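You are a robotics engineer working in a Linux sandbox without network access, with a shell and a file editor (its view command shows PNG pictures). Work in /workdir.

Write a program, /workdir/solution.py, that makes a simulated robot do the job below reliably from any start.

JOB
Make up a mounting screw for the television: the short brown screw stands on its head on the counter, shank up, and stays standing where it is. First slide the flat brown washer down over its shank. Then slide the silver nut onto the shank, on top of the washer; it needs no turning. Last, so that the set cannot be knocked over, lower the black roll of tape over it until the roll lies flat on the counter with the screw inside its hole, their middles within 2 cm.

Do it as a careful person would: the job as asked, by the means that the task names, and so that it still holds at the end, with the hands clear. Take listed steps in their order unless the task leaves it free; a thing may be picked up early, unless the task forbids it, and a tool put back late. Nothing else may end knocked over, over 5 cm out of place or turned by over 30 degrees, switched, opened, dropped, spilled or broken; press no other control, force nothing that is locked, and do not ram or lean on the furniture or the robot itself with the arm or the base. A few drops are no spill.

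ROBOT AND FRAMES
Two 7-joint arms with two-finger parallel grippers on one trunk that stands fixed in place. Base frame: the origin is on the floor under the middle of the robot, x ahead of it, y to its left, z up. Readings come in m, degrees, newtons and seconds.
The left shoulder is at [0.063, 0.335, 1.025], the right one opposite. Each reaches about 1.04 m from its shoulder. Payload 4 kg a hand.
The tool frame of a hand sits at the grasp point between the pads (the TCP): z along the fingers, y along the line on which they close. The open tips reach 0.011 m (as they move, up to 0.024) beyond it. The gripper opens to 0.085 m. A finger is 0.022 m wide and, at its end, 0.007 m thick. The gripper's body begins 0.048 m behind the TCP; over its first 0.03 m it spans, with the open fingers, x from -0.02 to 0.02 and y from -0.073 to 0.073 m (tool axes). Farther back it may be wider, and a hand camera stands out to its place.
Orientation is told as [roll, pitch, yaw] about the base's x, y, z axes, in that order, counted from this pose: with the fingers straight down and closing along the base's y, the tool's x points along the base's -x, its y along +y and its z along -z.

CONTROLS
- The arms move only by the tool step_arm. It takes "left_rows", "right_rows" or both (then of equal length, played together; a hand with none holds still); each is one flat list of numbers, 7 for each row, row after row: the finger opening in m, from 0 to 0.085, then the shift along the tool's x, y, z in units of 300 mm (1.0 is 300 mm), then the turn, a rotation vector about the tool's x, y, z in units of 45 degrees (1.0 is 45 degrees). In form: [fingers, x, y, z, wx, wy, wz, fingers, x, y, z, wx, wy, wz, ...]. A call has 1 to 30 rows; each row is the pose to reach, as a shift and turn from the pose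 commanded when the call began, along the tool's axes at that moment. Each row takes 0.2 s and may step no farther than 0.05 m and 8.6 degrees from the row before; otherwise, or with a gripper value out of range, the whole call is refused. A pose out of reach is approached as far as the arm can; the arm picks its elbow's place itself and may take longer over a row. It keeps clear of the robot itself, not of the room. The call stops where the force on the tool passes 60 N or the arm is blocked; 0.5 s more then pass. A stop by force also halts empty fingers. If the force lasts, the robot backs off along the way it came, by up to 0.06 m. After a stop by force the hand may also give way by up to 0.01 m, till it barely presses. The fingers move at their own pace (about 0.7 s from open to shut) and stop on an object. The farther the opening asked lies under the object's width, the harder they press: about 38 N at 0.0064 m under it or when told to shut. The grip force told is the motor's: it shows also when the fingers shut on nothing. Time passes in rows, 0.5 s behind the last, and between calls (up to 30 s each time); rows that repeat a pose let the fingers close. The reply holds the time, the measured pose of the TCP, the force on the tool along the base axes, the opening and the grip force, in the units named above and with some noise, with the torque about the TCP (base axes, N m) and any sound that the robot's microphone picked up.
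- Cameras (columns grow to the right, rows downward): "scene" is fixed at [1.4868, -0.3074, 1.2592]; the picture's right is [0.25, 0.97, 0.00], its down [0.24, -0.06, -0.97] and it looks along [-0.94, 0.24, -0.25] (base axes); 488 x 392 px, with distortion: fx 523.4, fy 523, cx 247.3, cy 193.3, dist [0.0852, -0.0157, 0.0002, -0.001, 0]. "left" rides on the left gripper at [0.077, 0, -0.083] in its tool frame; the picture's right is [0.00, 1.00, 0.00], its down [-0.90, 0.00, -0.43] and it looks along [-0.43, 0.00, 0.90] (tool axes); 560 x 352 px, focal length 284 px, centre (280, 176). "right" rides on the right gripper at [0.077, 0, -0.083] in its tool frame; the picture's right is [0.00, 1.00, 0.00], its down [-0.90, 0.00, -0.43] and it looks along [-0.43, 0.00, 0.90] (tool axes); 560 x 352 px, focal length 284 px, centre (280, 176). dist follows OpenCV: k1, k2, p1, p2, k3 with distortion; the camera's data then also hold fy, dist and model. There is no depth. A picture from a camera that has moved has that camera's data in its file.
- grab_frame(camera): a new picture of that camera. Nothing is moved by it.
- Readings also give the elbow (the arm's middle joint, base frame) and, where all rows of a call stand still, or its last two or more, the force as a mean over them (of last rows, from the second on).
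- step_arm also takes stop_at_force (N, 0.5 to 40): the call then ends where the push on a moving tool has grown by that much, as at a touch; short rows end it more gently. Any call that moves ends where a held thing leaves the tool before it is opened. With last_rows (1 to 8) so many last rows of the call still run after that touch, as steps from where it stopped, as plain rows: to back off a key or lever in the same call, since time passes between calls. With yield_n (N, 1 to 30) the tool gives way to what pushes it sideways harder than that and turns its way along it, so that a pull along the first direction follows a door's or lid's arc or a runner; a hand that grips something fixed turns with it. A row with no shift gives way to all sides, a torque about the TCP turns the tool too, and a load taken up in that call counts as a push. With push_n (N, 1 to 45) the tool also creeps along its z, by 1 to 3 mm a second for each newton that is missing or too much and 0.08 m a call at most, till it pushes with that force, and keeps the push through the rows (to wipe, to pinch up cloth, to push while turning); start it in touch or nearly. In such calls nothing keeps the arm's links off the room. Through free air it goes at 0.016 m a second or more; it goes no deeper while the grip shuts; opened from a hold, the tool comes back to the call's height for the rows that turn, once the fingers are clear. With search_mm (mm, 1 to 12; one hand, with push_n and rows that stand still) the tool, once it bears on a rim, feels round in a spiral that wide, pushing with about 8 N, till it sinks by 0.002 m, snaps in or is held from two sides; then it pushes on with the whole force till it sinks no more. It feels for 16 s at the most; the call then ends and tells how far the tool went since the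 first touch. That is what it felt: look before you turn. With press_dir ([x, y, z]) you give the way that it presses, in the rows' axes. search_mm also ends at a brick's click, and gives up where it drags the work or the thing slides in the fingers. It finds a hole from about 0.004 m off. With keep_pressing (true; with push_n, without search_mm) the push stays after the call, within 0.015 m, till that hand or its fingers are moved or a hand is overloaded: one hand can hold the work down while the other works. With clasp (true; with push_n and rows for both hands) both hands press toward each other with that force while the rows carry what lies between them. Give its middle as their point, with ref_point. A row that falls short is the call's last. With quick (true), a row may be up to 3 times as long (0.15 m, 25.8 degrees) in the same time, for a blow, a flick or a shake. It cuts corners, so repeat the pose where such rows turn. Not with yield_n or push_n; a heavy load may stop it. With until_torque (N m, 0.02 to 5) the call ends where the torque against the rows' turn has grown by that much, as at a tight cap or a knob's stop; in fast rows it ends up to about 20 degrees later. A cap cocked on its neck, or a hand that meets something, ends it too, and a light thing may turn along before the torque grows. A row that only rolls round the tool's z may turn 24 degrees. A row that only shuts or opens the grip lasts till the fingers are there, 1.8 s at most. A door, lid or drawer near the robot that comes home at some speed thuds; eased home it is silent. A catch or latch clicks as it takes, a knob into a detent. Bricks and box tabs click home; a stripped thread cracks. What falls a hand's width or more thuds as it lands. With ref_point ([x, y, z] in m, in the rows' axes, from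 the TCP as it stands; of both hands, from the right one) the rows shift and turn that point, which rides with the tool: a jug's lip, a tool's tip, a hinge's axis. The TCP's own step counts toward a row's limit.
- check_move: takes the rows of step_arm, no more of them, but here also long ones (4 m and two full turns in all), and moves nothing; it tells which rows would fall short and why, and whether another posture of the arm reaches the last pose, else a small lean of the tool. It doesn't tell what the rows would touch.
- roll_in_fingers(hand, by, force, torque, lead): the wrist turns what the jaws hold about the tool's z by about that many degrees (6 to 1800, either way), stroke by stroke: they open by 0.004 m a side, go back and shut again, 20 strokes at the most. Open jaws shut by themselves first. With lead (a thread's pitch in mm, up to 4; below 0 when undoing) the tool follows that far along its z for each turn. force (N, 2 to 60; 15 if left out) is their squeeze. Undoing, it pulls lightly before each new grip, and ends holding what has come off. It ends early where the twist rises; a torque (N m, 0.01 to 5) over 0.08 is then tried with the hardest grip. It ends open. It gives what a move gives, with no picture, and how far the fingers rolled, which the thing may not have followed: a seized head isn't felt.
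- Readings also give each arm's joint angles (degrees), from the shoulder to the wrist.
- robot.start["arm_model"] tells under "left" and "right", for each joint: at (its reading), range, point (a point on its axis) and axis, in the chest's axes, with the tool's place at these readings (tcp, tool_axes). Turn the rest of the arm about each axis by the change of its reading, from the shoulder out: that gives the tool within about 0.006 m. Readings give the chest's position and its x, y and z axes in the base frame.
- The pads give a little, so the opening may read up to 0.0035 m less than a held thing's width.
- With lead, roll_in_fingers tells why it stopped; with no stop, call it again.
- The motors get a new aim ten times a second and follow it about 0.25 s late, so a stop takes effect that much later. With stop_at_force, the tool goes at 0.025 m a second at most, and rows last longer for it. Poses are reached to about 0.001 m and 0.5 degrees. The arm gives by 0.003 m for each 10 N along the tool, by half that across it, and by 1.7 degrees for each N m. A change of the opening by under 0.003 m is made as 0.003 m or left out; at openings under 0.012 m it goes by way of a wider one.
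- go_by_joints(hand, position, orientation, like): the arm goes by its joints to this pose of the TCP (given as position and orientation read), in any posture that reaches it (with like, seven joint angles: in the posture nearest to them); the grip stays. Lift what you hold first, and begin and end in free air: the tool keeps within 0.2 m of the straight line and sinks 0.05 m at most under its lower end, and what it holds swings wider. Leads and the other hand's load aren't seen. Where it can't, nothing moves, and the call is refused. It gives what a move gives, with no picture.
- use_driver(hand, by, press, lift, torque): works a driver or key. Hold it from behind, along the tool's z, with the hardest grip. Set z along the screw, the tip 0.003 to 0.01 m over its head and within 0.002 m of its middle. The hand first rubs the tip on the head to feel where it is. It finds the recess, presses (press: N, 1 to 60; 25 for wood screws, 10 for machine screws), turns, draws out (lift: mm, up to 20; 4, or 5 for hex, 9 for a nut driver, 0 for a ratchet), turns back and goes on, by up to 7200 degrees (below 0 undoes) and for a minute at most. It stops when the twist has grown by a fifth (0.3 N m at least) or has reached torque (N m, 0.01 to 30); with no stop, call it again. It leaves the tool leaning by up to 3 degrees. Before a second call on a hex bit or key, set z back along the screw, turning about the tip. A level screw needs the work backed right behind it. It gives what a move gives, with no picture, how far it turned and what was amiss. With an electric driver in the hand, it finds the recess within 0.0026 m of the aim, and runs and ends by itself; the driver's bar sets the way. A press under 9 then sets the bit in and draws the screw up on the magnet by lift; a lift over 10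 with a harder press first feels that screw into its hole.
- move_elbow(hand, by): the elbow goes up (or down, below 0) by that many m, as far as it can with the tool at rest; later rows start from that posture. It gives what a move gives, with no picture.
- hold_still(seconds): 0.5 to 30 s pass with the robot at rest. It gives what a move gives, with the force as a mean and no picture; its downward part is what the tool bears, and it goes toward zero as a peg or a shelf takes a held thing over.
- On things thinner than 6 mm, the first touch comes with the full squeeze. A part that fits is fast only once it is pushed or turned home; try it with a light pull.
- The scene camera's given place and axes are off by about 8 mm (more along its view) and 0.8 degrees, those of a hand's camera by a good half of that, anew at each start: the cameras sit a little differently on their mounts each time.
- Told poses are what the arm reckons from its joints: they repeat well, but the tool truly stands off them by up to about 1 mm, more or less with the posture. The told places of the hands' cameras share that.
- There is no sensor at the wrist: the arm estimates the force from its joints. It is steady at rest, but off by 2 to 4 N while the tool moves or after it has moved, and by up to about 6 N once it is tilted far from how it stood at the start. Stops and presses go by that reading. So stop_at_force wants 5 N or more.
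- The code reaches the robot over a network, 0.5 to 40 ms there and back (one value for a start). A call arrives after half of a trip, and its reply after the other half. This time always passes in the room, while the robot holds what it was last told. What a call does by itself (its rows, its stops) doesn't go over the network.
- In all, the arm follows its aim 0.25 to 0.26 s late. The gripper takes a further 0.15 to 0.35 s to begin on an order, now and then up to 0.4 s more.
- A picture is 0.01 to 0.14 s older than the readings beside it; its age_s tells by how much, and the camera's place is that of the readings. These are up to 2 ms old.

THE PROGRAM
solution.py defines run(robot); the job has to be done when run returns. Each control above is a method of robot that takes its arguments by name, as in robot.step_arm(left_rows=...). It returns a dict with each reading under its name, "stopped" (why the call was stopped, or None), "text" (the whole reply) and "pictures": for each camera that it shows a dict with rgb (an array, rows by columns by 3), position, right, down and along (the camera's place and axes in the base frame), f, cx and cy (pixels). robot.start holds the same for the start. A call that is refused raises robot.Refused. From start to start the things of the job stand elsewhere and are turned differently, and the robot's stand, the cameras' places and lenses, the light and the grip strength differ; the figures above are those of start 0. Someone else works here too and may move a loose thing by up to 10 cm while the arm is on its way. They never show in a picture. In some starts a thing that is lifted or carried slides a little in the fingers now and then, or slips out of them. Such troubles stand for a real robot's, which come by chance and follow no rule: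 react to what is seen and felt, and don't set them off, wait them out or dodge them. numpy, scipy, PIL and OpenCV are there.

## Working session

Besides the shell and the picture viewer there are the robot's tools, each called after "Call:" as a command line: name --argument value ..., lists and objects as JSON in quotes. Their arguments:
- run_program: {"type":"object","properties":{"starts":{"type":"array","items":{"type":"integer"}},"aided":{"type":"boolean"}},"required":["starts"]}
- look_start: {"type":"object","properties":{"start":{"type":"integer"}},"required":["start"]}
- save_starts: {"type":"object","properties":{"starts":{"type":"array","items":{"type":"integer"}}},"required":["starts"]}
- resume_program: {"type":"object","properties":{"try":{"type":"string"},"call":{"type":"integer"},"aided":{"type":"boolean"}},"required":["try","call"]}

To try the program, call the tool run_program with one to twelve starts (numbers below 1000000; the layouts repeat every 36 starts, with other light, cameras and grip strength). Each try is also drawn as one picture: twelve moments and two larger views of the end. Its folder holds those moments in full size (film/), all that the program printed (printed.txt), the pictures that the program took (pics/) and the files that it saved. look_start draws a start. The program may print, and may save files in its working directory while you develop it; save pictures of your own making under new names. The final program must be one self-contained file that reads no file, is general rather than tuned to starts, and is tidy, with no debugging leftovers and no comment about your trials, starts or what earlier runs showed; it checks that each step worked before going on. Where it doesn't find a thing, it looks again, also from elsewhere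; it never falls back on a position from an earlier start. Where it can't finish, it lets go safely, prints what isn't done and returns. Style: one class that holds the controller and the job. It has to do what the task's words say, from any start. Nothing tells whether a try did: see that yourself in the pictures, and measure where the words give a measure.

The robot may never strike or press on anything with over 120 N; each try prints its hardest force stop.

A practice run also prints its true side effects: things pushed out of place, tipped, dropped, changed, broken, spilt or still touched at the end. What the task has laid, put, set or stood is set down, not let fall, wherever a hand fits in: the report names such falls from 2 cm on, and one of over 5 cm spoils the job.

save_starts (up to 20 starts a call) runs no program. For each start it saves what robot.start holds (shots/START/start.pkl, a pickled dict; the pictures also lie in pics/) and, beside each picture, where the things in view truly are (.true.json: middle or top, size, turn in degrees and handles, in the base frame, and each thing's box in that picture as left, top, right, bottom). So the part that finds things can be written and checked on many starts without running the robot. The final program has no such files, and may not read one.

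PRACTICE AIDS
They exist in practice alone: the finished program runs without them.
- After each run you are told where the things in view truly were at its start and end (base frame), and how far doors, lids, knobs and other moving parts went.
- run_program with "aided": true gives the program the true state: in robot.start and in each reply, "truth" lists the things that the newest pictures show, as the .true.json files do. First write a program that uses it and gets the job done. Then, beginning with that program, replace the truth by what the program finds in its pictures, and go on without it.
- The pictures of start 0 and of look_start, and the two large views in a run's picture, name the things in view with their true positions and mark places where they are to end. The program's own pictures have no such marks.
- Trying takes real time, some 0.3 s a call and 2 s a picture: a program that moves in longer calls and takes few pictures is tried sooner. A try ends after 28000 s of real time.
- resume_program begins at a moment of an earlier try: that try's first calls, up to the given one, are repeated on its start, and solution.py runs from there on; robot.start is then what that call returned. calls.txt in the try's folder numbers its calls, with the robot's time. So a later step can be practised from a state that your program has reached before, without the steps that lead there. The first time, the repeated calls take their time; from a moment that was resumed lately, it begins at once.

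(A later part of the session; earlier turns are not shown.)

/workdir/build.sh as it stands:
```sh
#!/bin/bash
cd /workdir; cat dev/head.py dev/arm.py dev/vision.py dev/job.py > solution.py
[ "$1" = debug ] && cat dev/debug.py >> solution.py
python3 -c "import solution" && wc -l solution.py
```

```bash
cd /workdir; ls; tail -60 solution.py; ls runs | tail -30
```

```text
build.sh
dev
dev_backup_1
dev_backup_2
dev_backup_3
dev_backup_4
fr.py
lg.sh
mont.py
pics
pr.py
pr3.py
runs
shots
solution.py
solution_candidate1.py
solution_candidate2.py
solution_candidate3.py
solution_candidate4.py
start0
summ.py
view
zoom.py
        found = self.locate(kind)
        if self.apart(found.place, self.places[self.base]) > RADIUS[kind] + RADIUS[self.base] - 3 * MM:
            self.pick(found)
            self.thread()
        return False

    def fit_part(self, kind):
        """Bring one part onto the screw and see it there, starting over after any mishap."""
        for _ in range(ATTEMPTS):
            try:
                if self.attempt(kind):
                    return
            except RuntimeError as trouble:
                print(f"{kind}: {trouble}")
                self.put_back(kind)
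        raise LookupError(f"no way was found to bring the {kind} onto the screw")

    def work(self):
        """Do the whole job, and say what is left of it if it cannot be finished."""
        to_do = list(PARTS)
        try:
            for hand in SHOULDER:
                view = self.make_view(hand, self.robot.start["pictures"][hand], *self.pose(hand), OPEN)
                self.note(view, ["screw", *PARTS])
            self.get_ready()
            self.find("screw")
            while to_do:
                self.fit_part(to_do[0])
                if to_do.pop(0) == "washer":
                    self.base = "stack"
                    self.places["stack"] = self.places["screw"]
            if self.is_seated("nut"):
                print("Done: washer and nut are on the screw, and the tape lies round it.")
            else:
                print("Not confirmed: the nut is not seen on the screw inside the tape.")
        except (LookupError, self.robot.Refused) as trouble:
            print(f"Not done: {', '.join(to_do)} not in place; {trouble}")
        if self.hand:
            with suppress(self.robot.Refused):
                if self.held:
                    self.put_back(self.held.kind)
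                self.park()


def run(robot):
    Job(robot).work()
def run(robot):
    np.set_printoptions(suppress=True,precision=2,linewidth=200)
    j=Job(robot); j.hand='right'; j.places['screw']=np.array([.569,-.259,.9]); w=np.array([.584,.058,.9])
    part=PARTS['washer']; j.grip['right']=part.width+part.spare
    heading,lean=j.plan_grasp(SimpleNamespace(kind='washer',place=w)); print(heading,lean,j.pose('right')[0],j.state['right_orientation'],j.state['right_joint angles'])
    point=j.grasp_point('washer',w,heading,lean); growth=(j.tip(part.width)-j.tip(part.width+part.spare))*np.cos(np.radians(lean))
    def show(t): print(t,(j.pose('right')[0]+growth*UP-point)*1e3,j.state['right_orientation'],j.state['right_wrist_force'],j.state['right_width'],j.state['right_joint angles'],(j.state['stopped'] or '')[:200])
    for k in range(2):
        show('start')
        j.move(point+(6*MM-growth)*UP,speed=.025,feel=True); show('down1')
        j.move(point-(growth+8*MM)*UP,speed=.01,feel=True); show('down2')
        j.look(); show('look')
        j.move(point-(growth+8*MM)*UP,speed=.01,feel=True); show('down3')
        j.move(point+28*MM*UP,rest=2); j.look()
046_start1034
046_start1035
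046_start1036
046_start1037
046_start1038
047_start1027
048_start1039
048_start1040
048_start1041
048_start1043
048_start1044
048_start1045
048_start1046
048_start1047
048_start1048
048_start1049
048_start1050
048_start1051
049_start1052
049_start1053
049_start1054
049_start1055
049_start1056
049_start1057
049_start1058
049_start1059
049_start1060
049_start1062
049_start1063
049_start1064
```

```bash
cd /workdir; cat dev/job.py
```

```text
    # ------------------------------------------------------------------ finding

    def note(self, view, kinds):
        """Keep the likely places of these parts that a picture shows."""
        for kind in kinds:
            self.hints[kind] += [found for found in self.detect(view, kind) if found.score > FAIR]

    def inspect(self, kind, place):
        """Look at a place from close by, and if need be from its sides too. Gives the part's fit there, or None."""
        for swing in (0, 35, -35):
            view = self.look_at(place, swing)
            found = self.fit_on_counter(view, kind, place, 18 * MM)
            if found.score > SURE:
                return found
            self.note(view, [kind])
            if found.score < 0.35:
                break
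        return None

    def find(self, kind):
        """Search the counter for a part till a close look shows it, beginning where it was seen last."""
        lookouts = [np.r_[spot, COUNTER] for spot in LOOKOUTS]
        last = self.places.pop(kind, None)
        if last is not None:
            lookouts = [last] + sorted(lookouts, key=lambda spot: np.linalg.norm(spot - last))
            self.hints[kind] = []
        screw = [] if kind == self.base else [self.places[self.base]]
        in_vain = []

        def worth_a_look(hint):
            return sum(self.apart(hint.place, place) < 12 * MM for place in in_vain) < (2 if hint.score > CLEAR else 1)

        while True:
            hints = list(filter(worth_a_look, self.hints[kind]))
            if hints and len(in_vain) < len(LOOKOUTS):
                hint = self.best(hints)
                self.hints[kind] = [other for other in hints if self.apart(other.place, hint.place) > 12 * MM]
                self.use(self.best_hand(hint.place, *screw))
                found = self.inspect(kind, hint.place)
                if found:
                    self.places[kind] = found.place
                    return found
                in_vain.append(hint.place)
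                if hint.score > CLEAR:
                    lookouts.insert(0, hint.place)
            elif lookouts:
                self.use(self.best_hand(lookouts[0]))
                wanted = {kind, *(part for part in PARTS if part not in self.places)}
                self.note(self.look_over(lookouts.pop(0)), wanted)
            else:
                raise LookupError(f"the {kind} is nowhere to be seen")

    def find_fallen(self, kind, spot):
        """Look at a spot from all sides for a part that fell there. Gives the best fit, however poor."""
        # The part may hide the screw, and a camera cannot be calibrated then.
        hand = self.best_hand(spot, self.places[self.base])
        if hand in self.calibrated:
            self.use(hand)
        self.calibrate()
        return self.fit_fallen(list(self.look_round(spot)), kind, spot)

    def find_standing(self, kind, place):
        """Look for a part that stands on edge near the place where it fell. Gives its fit, or None."""
        spots = [self.places[self.base]]
        self.use(self.best_hand(place, *spots))
        for view in (self.look_over(place), *self.look_round(place)):
            for spot in self.candidates(view, kind, standing=True)[:3]:
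                if self.apart(spot, place) < 0.12 and all(self.apart(spot, other) > 15 * MM for other in spots):
                    spots.append(spot)
        fits = []
        for spot in spots[1:] + spots[:1]:
            fits.append(self.find_fallen(kind, spot))
            if fits[-1].score > FAIR:
                break
        found = self.best(fits)
        return found if found.score > LIKELY else None

    def calibrate(self):
        """Work out how the camera sits on the working hand, from pictures of the screw from all sides."""
        hand, place = self.hand, self.places[self.base]
        if hand in self.calibrated:
            return
        heading = self.bearing(place - SHOULDER[hand])
        self.rise(WORK_HEIGHT)
        fits = []
        for swing, ahead, aside, above in ((0, 0, 0, 60), (-70, 0, 0, 0), (-70, -70, 0, 0), (0, -30, 60, 0),
                                           (0, -30, -60, 0), (70, -70, 0, 0), (70, 0, 0, 0), (0, 0, 0, 0)):
            spot = place + self.turn("z", heading + swing) @ [ahead, aside, above] * MM
            lean = self.least_lean(hand, spot)
            self.move(spot + (45 + lean) * MM * UP, self.attitude(heading, lean) @ self.turn("z", -swing), grip=OPEN)
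            fits.append(self.fit(self.look(), self.base, place, window=18 * MM, depth=20 * MM))
        middle = 5.5 * MM * UP

        def errors(guess, good):
            misses = [self.project(found.view, np.r_[guess[6:], COUNTER] + middle, guess[:6])
                      - self.project(found.view, found.place + middle) for found in good]
            return np.r_[np.ravel(misses) / 0.3, guess[:3] / (6 * MM), guess[3:6] / 0.008]

        for _ in range(3):
            good = [found for found in fits if found.score > SURE]
            solved = least_squares(errors, np.r_[self.mount[hand], place[:2]], x_scale=MM, loss="soft_l1", args=(good,))
            self.mount[hand], place = solved.x[:6], np.r_[solved.x[6:], COUNTER]
            fits = [self.fit(found.view, self.base, place, window=0) for found in fits]
        if sum(found.score > SURE and np.linalg.norm(found.place - place) < MM for found in fits) < 6:
            self.mount[hand] = np.zeros(6)
            self.find(self.base)
            raise RuntimeError("the pictures of the screw disagree")
        self.places[self.base] = place
        self.calibrated.add(hand)

    # ------------------------------------------------------------------ handling

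    def stance(self, place, *postures):
        """The heading nearest to the arm's line that allows these postures, each (m short of place, lean)."""
        def suits(heading):
            ahead = self.turn("z", heading)[:, 0]
            return all(self.reaches(self.hand, place - short * ahead, heading, lean) for short, lean in postures)

        line = self.bearing(place - SHOULDER[self.hand])
        return next(filter(suits, line + np.array([0, 20, -20, 40, -40, 60, -60])), line)

    def plan_grasp(self, found):
        """Heading and lean that take a part by two flats, clear of the screw, and reach the screw as well."""
        part, screw = PARTS[found.kind], self.places[self.base]
        line = self.bearing(found.place - SHOULDER[self.hand])
        pitch = 60 if found.kind == "nut" else 15
        first = (self.flats(found) + 90 - line) % pitch if found.kind == "nut" else 0

        def lean_for(swing):
            return max(self.least_lean(self.hand, found.place, swing), self.least_lean(self.hand, screw))

        def effort(swing):
            x, y, _ = np.abs((screw - found.place) @ self.turn("z", line + swing))
            finger = np.array([FINGER_SIDE + 0.3 * MM * lean_for(swing), 6 * MM])
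            room = np.linalg.norm(np.maximum(np.abs([x, y - (part.width + part.spare) / 2 - 6 * MM]) - finger, 0))
            return abs(swing) + 3 * lean_for(swing) + 30 * max(RADIUS[self.base] + 6 * MM - room, 0) / MM

        swing = min((swing for swing in np.arange(first - 180, 180, pitch) if abs(swing) < 110), key=effort)
        return line + swing, min(lean_for(swing), 68)

    def grasp_point(self, kind, place, heading, lean):
        """The TCP's place when the fingers grip a part with their lowest corners on the counter."""
        tips = self.turn("z", heading) @ [min(0.7 * lean, 6.5) * MM, 0, FINGER_SIDE * np.sin(np.radians(lean))]
        return place + tips - self.attitude(heading, lean)[:, 2] * self.tip(PARTS[kind].width)

    def grasp(self, kind, place, heading, lean):
        """Feel for the counter round a part and shut the fingers on it. Gives the heading at which they hold it."""
        part = PARTS[kind]
        opening = part.width + part.spare
        point = self.grasp_point(kind, place, heading, lean)
        growth = (self.tip(part.width) - self.tip(opening)) * np.cos(np.radians(lean))
        self.move(point + (6 * MM - growth) * UP, speed=0.025, feel=True)
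        self.move(point - (growth + 8 * MM) * UP, speed=0.01, feel=True)
        floor = self.pose(self.hand)[0][2] + growth - point[2]
        if abs(floor) > 2.2 * MM:
            raise RuntimeError("the fingers did not come down on the counter")
        # A grip on two corners is wider than one on two flats, and lets the part swivel.
        for swing in part.swings:
            if swing:
                self.move(grip=opening, rest=3)
            self.move(self.grasp_point(kind, place, heading + swing, lean) + (floor + part.clearance) * UP,
                      self.attitude(heading + swing, lean))
            self.move(grip=part.width - SQUEEZE, rest=4)
            if self.state[self.hand + "_width"] < part.width + 0.2 * MM:
                break
        return heading + swing

    def pick(self, found):
        """Take a part that lies flat by its sides and lift it a little."""
        kind, part = found.kind, PARTS[found.kind]
        heading, lean = self.plan_grasp(found)
        self.move(self.grasp_point(kind, found.place, heading, lean) + CARRY_HEIGHT * UP,
                  self.attitude(heading, lean), grip=part.width + part.spare, rest=2)
        found = self.fit_on_counter(self.look(), kind, found.place, 6 * MM)
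        if found.score < LIKELY:
            raise RuntimeError("it is no longer where it was")
        heading = self.grasp(kind, found.place, heading, lean)
        if not self.grips(part.width):
            raise RuntimeError("the fingers did not take it")
        view = self.look()
        gripped = self.fit(view, kind, found.place, found.axes, window=5 * MM)
        found = gripped if gripped.score > LIKELY else SimpleNamespace(view=view, place=found.place, axes=found.axes)
        # What lies close to the screw is drawn away first, lest its edge catch under the head.
        away = found.place - self.places[self.base]
        shift = away * max((RADIUS[kind] + RADIUS[self.base] + 8 * MM) / np.linalg.norm(away) - 1, 0)
        self.held = SimpleNamespace(kind=kind, home=found.place + shift, home_heading=heading, heading=heading,
                                    lean=lean)
        self.hold_as(found)
        if shift.any():
            self.carry(self.held.home + MM * UP, speed=0.02)
        self.carry(self.held.home + CARRY_HEIGHT * UP, speed=0.06)

    def hold_as(self, found):
        """Keep a fit of the held part as its pose in the hand."""
        self.held.place = found.view.axes.T @ (found.place - found.view.place)
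        self.held.axes = found.view.axes.T @ found.axes

    def held_pose(self):
        place, axes = self.pose(self.hand)
        return place + axes @ self.held.place, axes @ self.held.axes

    def carrying_pose(self, target, tilt=0.0):
        """The tool's pose with the middle of the held part's underside at target and its far side tilted up."""
        axes = self.attitude(self.held.heading, self.held.lean)
        upright = -self.attitude(self.held.heading, tilt)[:, 2]
        axes = Rotation.align_vectors(upright, axes @ self.held.axes[:, 2])[0].as_matrix() @ axes
        return target - axes @ self.held.place, axes

    def carry(self, target, tilt=0.0, **options):
        self.move(*self.carrying_pose(target, tilt), **options)

    def release(self, kind):
        """Open the fingers a little and draw them up and away."""
        if self.held:
            self.places[kind] = np.r_[self.held_pose()[0][:2], COUNTER]
            self.held = None
        self.move(grip=max(PARTS[kind].width + PARTS[kind].spare, self.grip[self.hand]), rest=4)
        self.rise(WORK_HEIGHT)

    def put_back(self, kind):
        """Set the part down where it was taken from, if it is still held, and get the fingers clear."""
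        with suppress(RuntimeError):
            if self.held:
                self.carry(np.r_[self.held_pose()[0][:2], COUNTER + CARRY_HEIGHT + 8 * MM], speed=0.03)
                self.held.heading = self.held.home_heading
                self.carry(self.held.home + (CARRY_HEIGHT + 8 * MM) * UP)
                self.carry(self.held.home - 6 * MM * UP, speed=0.012, feel=True)
        self.release(kind)

    def lay_flat(self, kind, found):
        """Lay a fallen part on the bare counter, unless it lies there already."""
        part, screw = PARTS[kind], self.places[self.base]
        tilt, gap = self.slant(found.axes), self.apart(found.middle, screw) - RADIUS[kind] - RADIUS[self.base]
        place = self.places[kind] = np.r_[found.middle[:2], COUNTER]
        if tilt < 10 and gap > -3 * MM:
            return
        if gap < 15 * MM:
            self.places[kind] = self.free_spot(self.look_at(screw), kind)
        # The fingers take it at the two ends of its level diameter, with their edges nearest to the screw.
        # Where the screw is in the way of that, they take it by its faces and only move it aside.
        away, normal = found.middle - screw, found.axes[:, 2] * [1, 1, 0]
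        level = np.cross(normal, UP)
        by_faces = tilt > 75 and gap < 15 * MM and abs(level @ away) > abs(normal @ away)
        width, side = (part.height, level) if by_faces else (part.width, normal)
        outward = self.bearing(away if tilt < 10 else side * np.sign(side @ away))
        line, lean = self.bearing(place - SHOULDER[self.hand]), min(self.least_lean(self.hand, place), 60)
        axes = self.attitude(line, lean) @ self.turn("z", 90 - (outward - line + 90) % 180)
        reach = self.tip(width)
        point = found.middle + self.turn("z", outward) @ [7 * MM, 0, -3 * MM] - axes[:, 2] * reach
        height = COUNTER + CARRY_HEIGHT + reach + RADIUS[kind] * np.sin(np.radians(tilt))
        self.rise(height + 15 * MM - COUNTER)
        self.move(np.r_[point[:2], height + 15 * MM], axes, grip=part.width + part.spare + 2 * MM)
        self.move(point, speed=0.025, feel=True)
        self.move(grip=max(width - SQUEEZE, 0.0), rest=4)
        if self.grips(width):
            self.move(np.r_[point[:2], height], speed=0.03)
            if tilt > 75 and not by_faces:  # set down at a slant, it topples
                lean += 45 if lean < 25 else -45
            axes = self.attitude(self.stance(self.places[kind], (0, lean)), lean)
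            point = self.places[kind] - axes[:, 2] * reach
            self.move(np.r_[point[:2], height], axes, speed=0.1)
            self.move(point, speed=0.025, feel=True)
        self.release(kind)

    def measure_held(self, view):
        """Measure anew how the part sits in the fingers."""
        kind = self.held.kind
        found = self.fit(view, kind, *self.held_pose(), window=5 * MM, depth=4 * MM * (kind == "tape"), tilt=0.1)
        if found.score < LIKELY or self.slant(found.axes) > 12:
            raise RuntimeError("it has shifted in the fingers")
        self.hold_as(found)

    def take_aim(self):
        """Hold the part just short of the screw and measure both in one picture. Gives the screw's place."""
        held, screw = self.held, self.places[self.base]
        entry = PARTS[held.kind].entry
        # Under a leaning hand the part may hide the screw; it is then held farther back.
        for short in RADIUS[held.kind] + np.array([16, 40, 64]) * MM:
            held.heading = self.stance(screw, (short, held.lean), *((0, held.lean + tilt) for *_, tilt in entry))
            self.carry(screw + self.turn("z", held.heading) @ [-short, 0, SHANK_TOP + (entry[0][2] + 2) * MM])
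            view = self.look()
            self.measure_held(view)
            found = self.fit_on_counter(view, self.base, screw, 6 * MM)
            if found.score > SURE:
                self.places[self.base] = found.place
                return found.place
        self.put_back(held.kind)
        self.find(self.base)
        raise RuntimeError("the screw is no longer where it was")

    def enter(self, tip, entry):
        """Lead the held part's hole onto the tip of the shank. Tells whether it went on."""
        ahead = self.turn("z", self.held.heading)[:, 0]
        rows, *columns = np.transpose(entry)
        path = zip(*(np.interp(np.arange(rows[-1] + 1), rows, column) for column in columns))
        poses = [self.carrying_pose(tip + (x * ahead + z * UP) * MM, tilt) for x, z, tilt in path]
        self.move(*poses[0], speed=0.03, rest=1)
        self.follow(poses[1:])
        return self.held_pose()[0][2] < tip[2] - 2 * MM

    def thread(self):
        """Lower the held part over the screw till it rests on its seat, and let go of it there."""
        kind, part, as_taken = self.held.kind, PARTS[self.held.kind], self.held.place
        for attempt in range(THREADINGS):
            screw = self.take_aim()
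            # Later attempts spiral out round the measured place.
            spread = min(0.8 * part.play, 1.5 * MM) * np.sqrt(max(attempt - 1, 0))
            entered = self.enter(screw + self.turn("z", 137.5 * attempt) @ [spread, 0, SHANK_TOP], part.entry)
            over = np.r_[self.held_pose()[0][:2], COUNTER]
            if entered:
                for _ in range(2):
                    self.carry(over + (part.seat - 4 * MM) * UP, speed=0.008, feel=True)
                    if self.held_pose()[0][2] < COUNTER + part.seat + 2.5 * MM:
                        self.release(kind)
                        return
            self.carry(over + (SHANK_TOP + (part.entry[0][2] + 2) * MM) * UP, speed=0.02)
            if np.linalg.norm(self.held.place - as_taken) > 1.2 * MM:  # one picture does not tell which way it slid
                raise RuntimeError("it has shifted in the fingers")
        raise RuntimeError("it does not go over the shank")

    def is_seated(self, kind):
        """Whether a picture, from one side or another, shows the part level at its place round the screw."""
        part, screw = PARTS[kind], self.places[self.base]
        leeway = part.play + 3 * MM
        for view in self.look_round(screw):
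            stack = self.fit(view, "stack", screw, window=8 * MM)
            if stack.score > CLEAR:  # the screw may have been nudged
                screw = self.places[self.base] = stack.place
            found = self.fit(view, part.seated, screw, window=leeway, tilt=0.1 * (kind == "tape"))
            if found.score > part.proof and self.slant(found.axes) < 4 and self.apart(found.place, screw) < leeway:
                return True
        return False

    # ------------------------------------------------------------------ the job

    def locate(self, kind):
        """Find a part with a calibrated camera; one that fell and is not seen lying flat may stand on edge."""
        last = self.places.get(kind)
        try:
            found = self.find(kind)
        except LookupError:
            fallen = last is not None and self.find_standing(kind, last)
            if not fallen:
                raise
            self.lay_flat(kind, fallen)
            raise RuntimeError("it had to be laid flat") from None
        if self.hand not in self.calibrated:
            self.calibrate()
            found = self.inspect(kind, found.place)
        if not found:
            raise RuntimeError("it is no longer where it was")
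        return found

    def attempt(self, kind):
        """Take a part from wherever it is toward its seat. Tells whether it was already there."""
        screw = self.places[self.base]
        if kind in self.places and self.apart(self.places[kind], screw) < RADIUS[kind] + 20 * MM:
            if self.is_seated(kind):
                return True
            fallen = self.find_fallen(kind, screw)
            if fallen.score > FAIR:
                self.lay_flat(kind, fallen)
        found = self.locate(kind)
        if self.apart(found.place, self.places[self.base]) > RADIUS[kind] + RADIUS[self.base] - 3 * MM:
            self.pick(found)
            self.thread()
        return False

    def fit_part(self, kind):
        """Bring one part onto the screw and see it there, starting over after any mishap."""
        for _ in range(ATTEMPTS):
            try:
                if self.attempt(kind):
                    return
            except RuntimeError as trouble:
                print(f"{kind}: {trouble}")
                self.put_back(kind)
        raise LookupError(f"no way was found to bring the {kind} onto the screw")

    def work(self):
        """Do the whole job, and say what is left of it if it cannot be finished."""
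        to_do = list(PARTS)
        try:
            for hand in SHOULDER:
                view = self.make_view(hand, self.robot.start["pictures"][hand], *self.pose(hand), OPEN)
                self.note(view, ["screw", *PARTS])
            self.get_ready()
            self.find("screw")
            while to_do:
                self.fit_part(to_do[0])
                if to_do.pop(0) == "washer":
                    self.base = "stack"
                    self.places["stack"] = self.places["screw"]
            if self.is_seated("nut"):
                print("Done: washer and nut are on the screw, and the tape lies round it.")
            else:
                print("Not confirmed: the nut is not seen on the screw inside the tape.")
        except (LookupError, self.robot.Refused) as trouble:
            print(f"Not done: {', '.join(to_do)} not in place; {trouble}")
        if self.hand:
            with suppress(self.robot.Refused):
                if self.held:
                    self.put_back(self.held.kind)
                self.park()


def run(robot):
    Job(robot).work()
```

```bash
cd /workdir; cat dev/head.py dev/arm.py
```

```text
"""Slide a washer and a nut onto a standing screw, then lay a roll of tape round it."""
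from contextlib import suppress
from types import SimpleNamespace

import cv2
import numpy as np
from scipy.optimize import least_squares
from scipy.spatial.transform import Rotation

MM = 0.001
UP = np.array([0.0, 0.0, 1.0])

# The robot.
SHOULDER = {"left": np.array([0.063, 0.335, 1.025]), "right": np.array([0.063, -0.335, 1.025])}
SPAN = (0.28, 0.715)  # usable distance from the shoulder to the wrist
WRIST = 0.309  # from the wrist to the TCP
OPEN = 0.085
FINGER_SIDE = 11 * MM
TOUCH = 5  # N
SQUEEZE = 5 * MM  # how far under a part's width the fingers are told to shut
PARK = np.array([0.27, 0.42, 1.18])
MOUNT_PLACE = np.array([0.077, 0.0, -0.0825])
MOUNT_AXES = np.array([[0.0, 1.0, 0.0], [-0.9028, 0.0, -0.43], [-0.43, 0.0, 0.9028]]).T
BLEED = 0.1  # px; how much an edge in a picture tends to creep toward its dark side

# The work.
COUNTER = 0.9
PARTS_AREA = ((0.28, -0.5), (0.8, 0.5))
TAPE_AREA = ((0.3, -0.5), (1.05, 0.45))
LOOKOUTS = ((0.47, 0.2), (0.47, -0.22), (0.68, -0.22), (0.85, -0.2), (0.68, 0.18), (0.55, 0.0),
            (0.4, -0.08), (0.42, -0.36), (0.62, -0.36), (0.78, -0.03), (0.6, 0.33), (0.4, 0.36))
WORK_HEIGHT = 62 * MM  # of the TCP over the counter, where the fingers clear all that lies there
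SHANK_TOP = 21.7 * MM
CARRY_HEIGHT = 28 * MM  # of a carried part's underside
# What is looked for: the parts, the washer on the screw (stack), the nut on that (topped) or on its side (tipped).
RADIUS = {"screw": 10.5 * MM, "washer": 13.2 * MM, "nut": 9.0 * MM, "tape": 31.0 * MM,
          "stack": 13.2 * MM, "topped": 9.0 * MM, "tipped": 9.0 * MM}
LOBES = {"screw": 10, "washer": 10, "nut": 6, "stack": 10, "topped": 6}
# Ways onto the shank's tip, as (row, mm ahead of it, mm over it, degrees of tilt). The washer's hole has less play
# than the arm has scatter, so it is hooked over the tip at a slant and then levelled, which centres it.
STRAIGHT = ((0, 0.0, 5.0, 0), (5, 0.0, -3.4, 0), (6, 0.0, -3.4, 0))
FROM_ABOVE = ((0, 0.0, 11.0, 0), (5, 0.0, -3.4, 0), (6, 0.0, -3.4, 0))
HOOKED = ((0, -2.0, 4.0, 28), (3, -2.0, 0.2, 28), (8, 1.2, -0.4, 28), (13, 2.1, -0.8, 15), (17, 2.6, -1.7, 5),
          (20, 0.8, -3.4, 0))
# width: across its flats; spare: extra opening round it; clearance: of the finger tips over the counter;
# swings: turns of the hand (degrees) that find two flats; seat: height of its underside at the end;
# play: between its hole and what goes through that; seated: the model that shows it there, from a score of proof.
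PARTS = {
    "washer": SimpleNamespace(
        width=25.6 * MM, height=2.5 * MM, spare=8.5 * MM, clearance=-0.5 * MM, swings=(0, 10, -10),
        seat=5.3 * MM, play=0.4 * MM, entry=HOOKED, seated="stack", proof=0.7),
    "nut": SimpleNamespace(
        width=16.6 * MM, height=8.0 * MM, spare=11 * MM, clearance=1.6 * MM, swings=(0, 20, -20),
        seat=8.3 * MM, play=1.3 * MM, entry=STRAIGHT, seated="topped", proof=0.56),
    "tape": SimpleNamespace(
        width=61.0 * MM, height=19.0 * MM, spare=20 * MM, clearance=3.0 * MM, swings=(0,),
        seat=0.0, play=7.0 * MM, entry=FROM_ABOVE, seated="tape", proof=0.58),
}
LIKELY = 0.4  # the score from which a fit is believed where the part is known to be
FAIR = 0.5  # the score from which it is followed up
SURE = 0.6  # the score from which it is believed anywhere
CLEAR = 0.75  # the score from which it leaves no doubt
ATTEMPTS = 12  # for each part
THREADINGS = 6  # for each grasp


class Job:
    """The controller of the two arms and the job that they do."""

    def __init__(self, robot):
        self.robot = robot
        self.state = dict(robot.start)
        self.aim = {hand: self.pose(hand) for hand in SHOULDER}
        self.grip = dict.fromkeys(SHOULDER, OPEN)
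        self.mount = {hand: np.zeros(6) for hand in SHOULDER}
        self.calibrated = set()
        self.hand = None
        self.held = None
        self.base = "screw"  # becomes "stack" once the washer hides the screw's head
        self.places = {}
        self.hints = {kind: [] for kind in RADIUS}

    # ------------------------------------------------------------------ arms

    @staticmethod
    def turn(axis, degrees):
        return Rotation.from_euler(axis, degrees, degrees=True).as_matrix()

    @staticmethod
    def bearing(vector):
        return np.degrees(np.arctan2(vector[1], vector[0]))

    @staticmethod
    def apart(one, other):
        """The distance between two places, seen from above."""
        return np.linalg.norm((one - other)[:2])

    @staticmethod
    def slant(axes):
        return np.degrees(np.arccos(np.clip(axes[2, 2], -1, 1)))

    @staticmethod
    def tip(opening):
        """How far the finger tips reach beyond the TCP; they swing on links."""
        return np.sqrt(0.057 ** 2 - (opening / 2 - 6 * MM) ** 2) - 32.8 * MM

    def attitude(self, heading, lean=0.0):
        """Tool axes with the camera toward heading and the fingers leaning out that way (degrees)."""
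        return self.turn("z", heading) @ self.turn("y", -lean) @ np.diag([1.0, -1.0, -1.0])

    def pose(self, hand):
        axes = Rotation.from_euler("xyz", self.state[hand + "_orientation"], degrees=True).as_matrix()
        return np.array(self.state[hand + "_position"]), axes @ np.diag([-1.0, 1.0, -1.0])

    def reaches(self, hand, place, heading, lean):
        wrist = place + WORK_HEIGHT * UP - WRIST * self.attitude(heading, lean)[:, 2]
        return SPAN[0] < np.linalg.norm(wrist - SHOULDER[hand]) < SPAN[1]

    def least_lean(self, hand, place, swing=0.0):
        """The least lean at which the hand can work at place, heading swing degrees off its arm's line."""
        heading = self.bearing(place - SHOULDER[hand]) + swing
        return next((lean for lean in range(0, 70, 2) if self.reaches(hand, place, heading, lean)), 90)

    def follow(self, poses, feel=False):
        """Take the working hand through poses, one for each row; with feel, only till it touches."""
        hand = self.hand
        start, start_axes = self.aim[hand]
        rows = []
        for place, axes in poses:
            twist = Rotation.from_matrix(start_axes.T @ axes).as_rotvec(degrees=True)
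            rows += [self.grip[hand], *(start_axes.T @ (place - start) / 0.3).tolist(), *(twist / 45).tolist()]
        options = {"stop_at_force": TOUCH} if feel else {}
        self.state.update(self.robot.step_arm(**{hand + "_rows": rows}, **options))
        stopped = self.state["stopped"] or ""
        reached, reached_axes = self.pose(hand)
        place, axes = poses[-1]
        if "row's line" in stopped:
            way = place - start
            place = start + way * np.clip((reached - start) @ way / max(way @ way, 1e-12), 0, 1)
        elif stopped or np.linalg.norm(reached - place) > 4 * MM:
            place, axes = reached, reached_axes
        self.aim[hand] = place, axes
        if self.held and ("left the tool" in stopped or not self.grips(PARTS[self.held.kind].width)):
            self.places[self.held.kind] = np.r_[self.held_pose()[0][:2], COUNTER]
            self.held = None
            raise RuntimeError("it slipped out of the fingers")

    def move(self, place=None, axes=None, grip=None, speed=0.2, feel=False, rest=0):
        """Take the working hand straight to a pose, and let it rest there for so many rows."""
        start, start_axes = self.aim[self.hand]
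        shift = np.zeros(3) if place is None else place - start
        twist = Rotation.from_matrix(np.eye(3) if axes is None else axes @ start_axes.T).as_rotvec()
        if grip is not None:
            self.grip[self.hand] = grip
        count = max(np.linalg.norm(shift) / (0.2 * speed), np.degrees(np.linalg.norm(twist)) / 8)
        count = int(np.clip(np.ceil(count), 1, 30 - rest))
        shares = np.r_[np.arange(1, count + 1) / count, np.ones(rest)]
        self.follow([(start + share * shift, Rotation.from_rotvec(share * twist).as_matrix() @ start_axes)
                     for share in shares], feel)

    def grips(self, width):
        return abs(self.state[self.hand + "_width"] - width) < 3.5 * MM and self.state[self.hand + "_grasp_force"] > 2

    def rise(self, height):
        """Go straight up till the tool is that high over the counter."""
        place = self.aim[self.hand][0]
        if place[2] < COUNTER + height - 2 * MM:
            self.move(np.r_[place[:2], COUNTER + height], speed=0.1)

    def park(self):
        self.rise(WORK_HEIGHT)
        place = PARK * np.array([1, np.sign(SHOULDER[self.hand][1]), 1])
        self.move(place, self.attitude(self.bearing(place - SHOULDER[self.hand])), grip=OPEN)

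    def use(self, hand):
        """Make this the working hand, with the other one out of its way."""
        if self.hand not in (None, hand):
            self.park()
        self.hand = hand

    def get_ready(self):
        """Park both hands with the elbows up and the wrists in the middle of their range."""
        for self.hand, shoulder in SHOULDER.items():
            side = np.sign(shoulder[1])
            place = PARK * np.array([1, side, 1]) + 0.04 * UP
            heading = self.bearing(place - shoulder)
            self.rise(place[2] - COUNTER)
            self.move(place)
            for _ in range(4):
                with suppress(self.robot.Refused):
                    self.state.update(self.robot.go_by_joints(
                        hand=self.hand, position=place.tolist(), orientation=[0.0, 0.0, float(heading % 360 - 180)],
                        like=[float(-side * heading), 0.0, 0.0, 80.0, 0.0, 100.0, 0.0]))
                    self.aim[self.hand] = place, self.attitude(heading)
                    break
                unwind = np.clip(self.state[self.hand + "_joint angles"][-1], -60, 60)
                self.move(place - 0.04 * UP, self.turn("z", unwind) @ self.aim[self.hand][1])
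        self.hand = None

    def look(self):
        """A picture with the working hand at rest; that is also the time to match its aim to its readings."""
        self.state.update(self.robot.hold_still(seconds=0.5))
        (place, axes), (aim, aim_axes) = self.pose(self.hand), self.aim[self.hand]
        self.aim[self.hand] = place + 0.6 * np.clip(aim - place, -MM, MM), aim_axes
        picture = self.robot.grab_frame(camera=self.hand)["pictures"][self.hand]
        return self.make_view(self.hand, picture, place, axes, self.state[self.hand + "_width"])

    def best_hand(self, *places):
        """The hand that reaches all these places with the least lean."""
        def effort(hand):
            lean = max(self.least_lean(hand, place) for place in places)
            return lean + 10 * max(np.linalg.norm(place - SHOULDER[hand]) for place in places) - (hand == self.hand)
        return min(SHOULDER, key=effort)

    def look_over(self, place):
        """A picture from high up with the camera looking straight down, as near to place as it gets."""
        self.rise(WORK_HEIGHT)
        shoulder = SHOULDER[self.hand]
        heading = self.bearing(place - shoulder)
        distance = np.clip(np.linalg.norm((place - shoulder)[:2]) - 0.04, 0.36, 0.74)
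        spot = shoulder + self.turn("z", heading) @ [distance, 0, COUNTER + 0.16 - shoulder[2]]
        self.move(spot, self.attitude(heading, 25), grip=OPEN)
        return self.look()

    def look_at(self, place, swing=0.0):
        """A picture from close by, with place between the open fingers."""
        self.rise(WORK_HEIGHT)
        lean = min(self.least_lean(self.hand, place), 60)
        axes = self.attitude(self.bearing(place - SHOULDER[self.hand]), lean) @ self.turn("z", swing)
        self.move(place + axes[:, 2] * WORK_HEIGHT / axes[2, 2], axes, grip=OPEN)
        return self.look()

    def look_round(self, place):
        """Pictures of a place from three sides, each taken only when it is asked for."""
        yield self.look_at(place)
        front = self.aim[self.hand]
        for swing in (120, -120):
            view = self.look_at(place, swing)
            self.move(*front)
            yield view
```

Call:
resume_program --try "049_start1062" --call 56 --aided true

```text
start 1062: the program ran to its end; ended at 108 s after 16 calls; force stops 0; side effects: none; picture: runs/050_start1062/film.png
truly, at the start (base frame, m): tube washer middle [0.633, 0.027, 0.901], turned -155.0 degrees; tube screw middle [0.569, -0.259, 0.911], turned -90.0 degrees; nut middle [0.605, -0.361, 0.904], turned -4.0 degrees; insulating tape middle [0.817, -0.308, 0.909], turned -79.0 degrees; counter front strip top [0.51, -0.025, 0.9], turned -90.0 degrees
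truly, at the end (base frame, m): tube washer middle [0.584, 0.058, 0.901], turned -147.0 degrees; tube screw middle [0.569, -0.259, 0.911], turned -90.0 degrees; nut middle [0.605, -0.361, 0.904], turned -4.0 degrees; insulating tape middle [0.817, -0.308, 0.909], turned -79.0 degrees; counter front strip top [0.51, -0.025, 0.9], turned -90.0 degrees; cross-head screwdriver middle [0.876, 0.23, 0.913], turned 16.0 degrees; black rag middle [0.904, 0.053, 0.91], its own corners [[0.748, 0.068, 0.903], [0.897, -0.096, 0.903], [1.063, 0.06, 0.901], [0.903, 0.104, 0.908]], 60% lying open; flat screwdriver middle [0.827, 0.337, 0.912], turned 32.0 degrees
37.02793034825407 0 [0.58 0.06 0.95] [-0.1, 0.0, -142.8] [29.0, 55.8, -26.1, 38.1, 21.2, 89.0, -7.6]
start [ 0.5   0.9  28.18] [-0.1, 0.0, -142.8] [0.5, -0.5, -0.3] 0.0335 [29.0, 55.8, -26.1, 38.1, 21.2, 89.0, -7.6] 
down1 [0.6  0.   5.78] [-0.1, 0.0, -142.9] [-0.2, -1.0, 0.2] 0.0335 [28.5, 56.2, -25.9, 41.6, 21.3, 85.4, -8.2] 
down2 [0.3  0.2  3.08] [-0.1, 0.0, -142.9] [0.2, -0.9, 0.9] 0.0335 [28.4, 56.2, -25.8, 42.0, 21.2, 85.0, -8.2] stopped in row 5 (right hand): the force on the tool changed by as much as was asked; the commanded pose now lies on the row's line, as far along as the tool got
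look [0.3  0.4  3.08] [-0.1, 0.0, -142.8] [0.3, -0.6, 0.5] 0.0335 [28.4, 56.2, -25.8, 42.0, 21.2, 85.0, -8.2] 
down3 [0.3  0.3  3.08] [-0.1, 0.0, -142.9] [0.0, -0.6, 0.6] 0.0335 [28.4, 56.2, -25.7, 42.0, 21.1, 85.0, -8.2] stopped in row 3 (right hand): the force on the tool changed by as much as was asked; the commanded pose now lies on the row's line, as far along as the tool got
start [ 0.2  -0.1  28.58] [-0.1, 0.0, -142.8] [1.2, -0.4, -1.7] 0.0335 [29.0, 55.6, -25.6, 38.4, 20.8, 88.9, -7.4] 
down1 [ 0.3  -0.3   5.68] [-0.1, -0.1, -142.9] [-0.3, 0.0, 0.3] 0.0335 [28.6, 56.1, -25.3, 41.7, 20.8, 85.3, -8.0] 
down2 [ 0.2  -0.2   3.18] [-0.1, 0.0, -142.9] [-0.7, -0.4, 0.5] 0.0335 [28.5, 56.1, -25.3, 42.1, 20.8, 84.8, -8.1] stopped in row 5 (right hand): the force on the tool changed by as much as was asked; the commanded pose now lies on the row's line, as far along as the tool got
look [0.1  0.   3.18] [-0.1, 0.0, -142.9] [-0.6, -0.1, 0.2] 0.0335 [28.5, 56.1, -25.3, 42.1, 20.8, 84.8, -8.1] 
down3 [ 0.1  -0.1   3.18] [-0.1, 0.0, -142.8] [-0.7, -0.2, 0.5] 0.0335 [28.5, 56.1, -25.2, 42.1, 20.7, 84.8, -8.0] stopped in row 4 (right hand): the force on the tool changed by as much as was asked; the commanded pose now lies on the row's line, as far along as the tool got
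```

```bash
cd /workdir; ./build.sh; ls runs/050_start1062 runs/050_start1062/pics runs/050_start1062/film; cat runs/050_start1062/calls.txt | tail -20
```

```text
955 solution.py
runs/050_start1062:
calls.txt
film
film.png
pics
printed.txt
solution.py

runs/050_start1062/film:
00_0s.png
01_16s.png
02_27s.png
03_39s.png
04_44s.png
05_56s.png
06_61s.png
07_74s.png
08_79s.png
09_94s.png
10_100s.png
11_108s.png

runs/050_start1062/pics:
070_right.json
070_right.png
075_right.json
075_right.png
080_right.json
080_right.png
084_right.json
084_right.png
089_right.json
089_right.png
53 89.3 s grab_frame
54 91.2 s step_arm
55 92.3 s hold_still
56 92.3 s grab_frame
57 93.9 s step_arm
58 95.4 s step_arm
59 96.5 s hold_still
60 96.5 s grab_frame
61 97.7 s step_arm
62 98.9 s step_arm
63 99.9 s hold_still
64 99.9 s grab_frame
65 101.5 s step_arm
66 103.1 s step_arm
67 104.1 s hold_still
68 104.1 s grab_frame
69 105.4 s step_arm
70 106.6 s step_arm
71 107.6 s hold_still
72 107.7 s grab_frame
```

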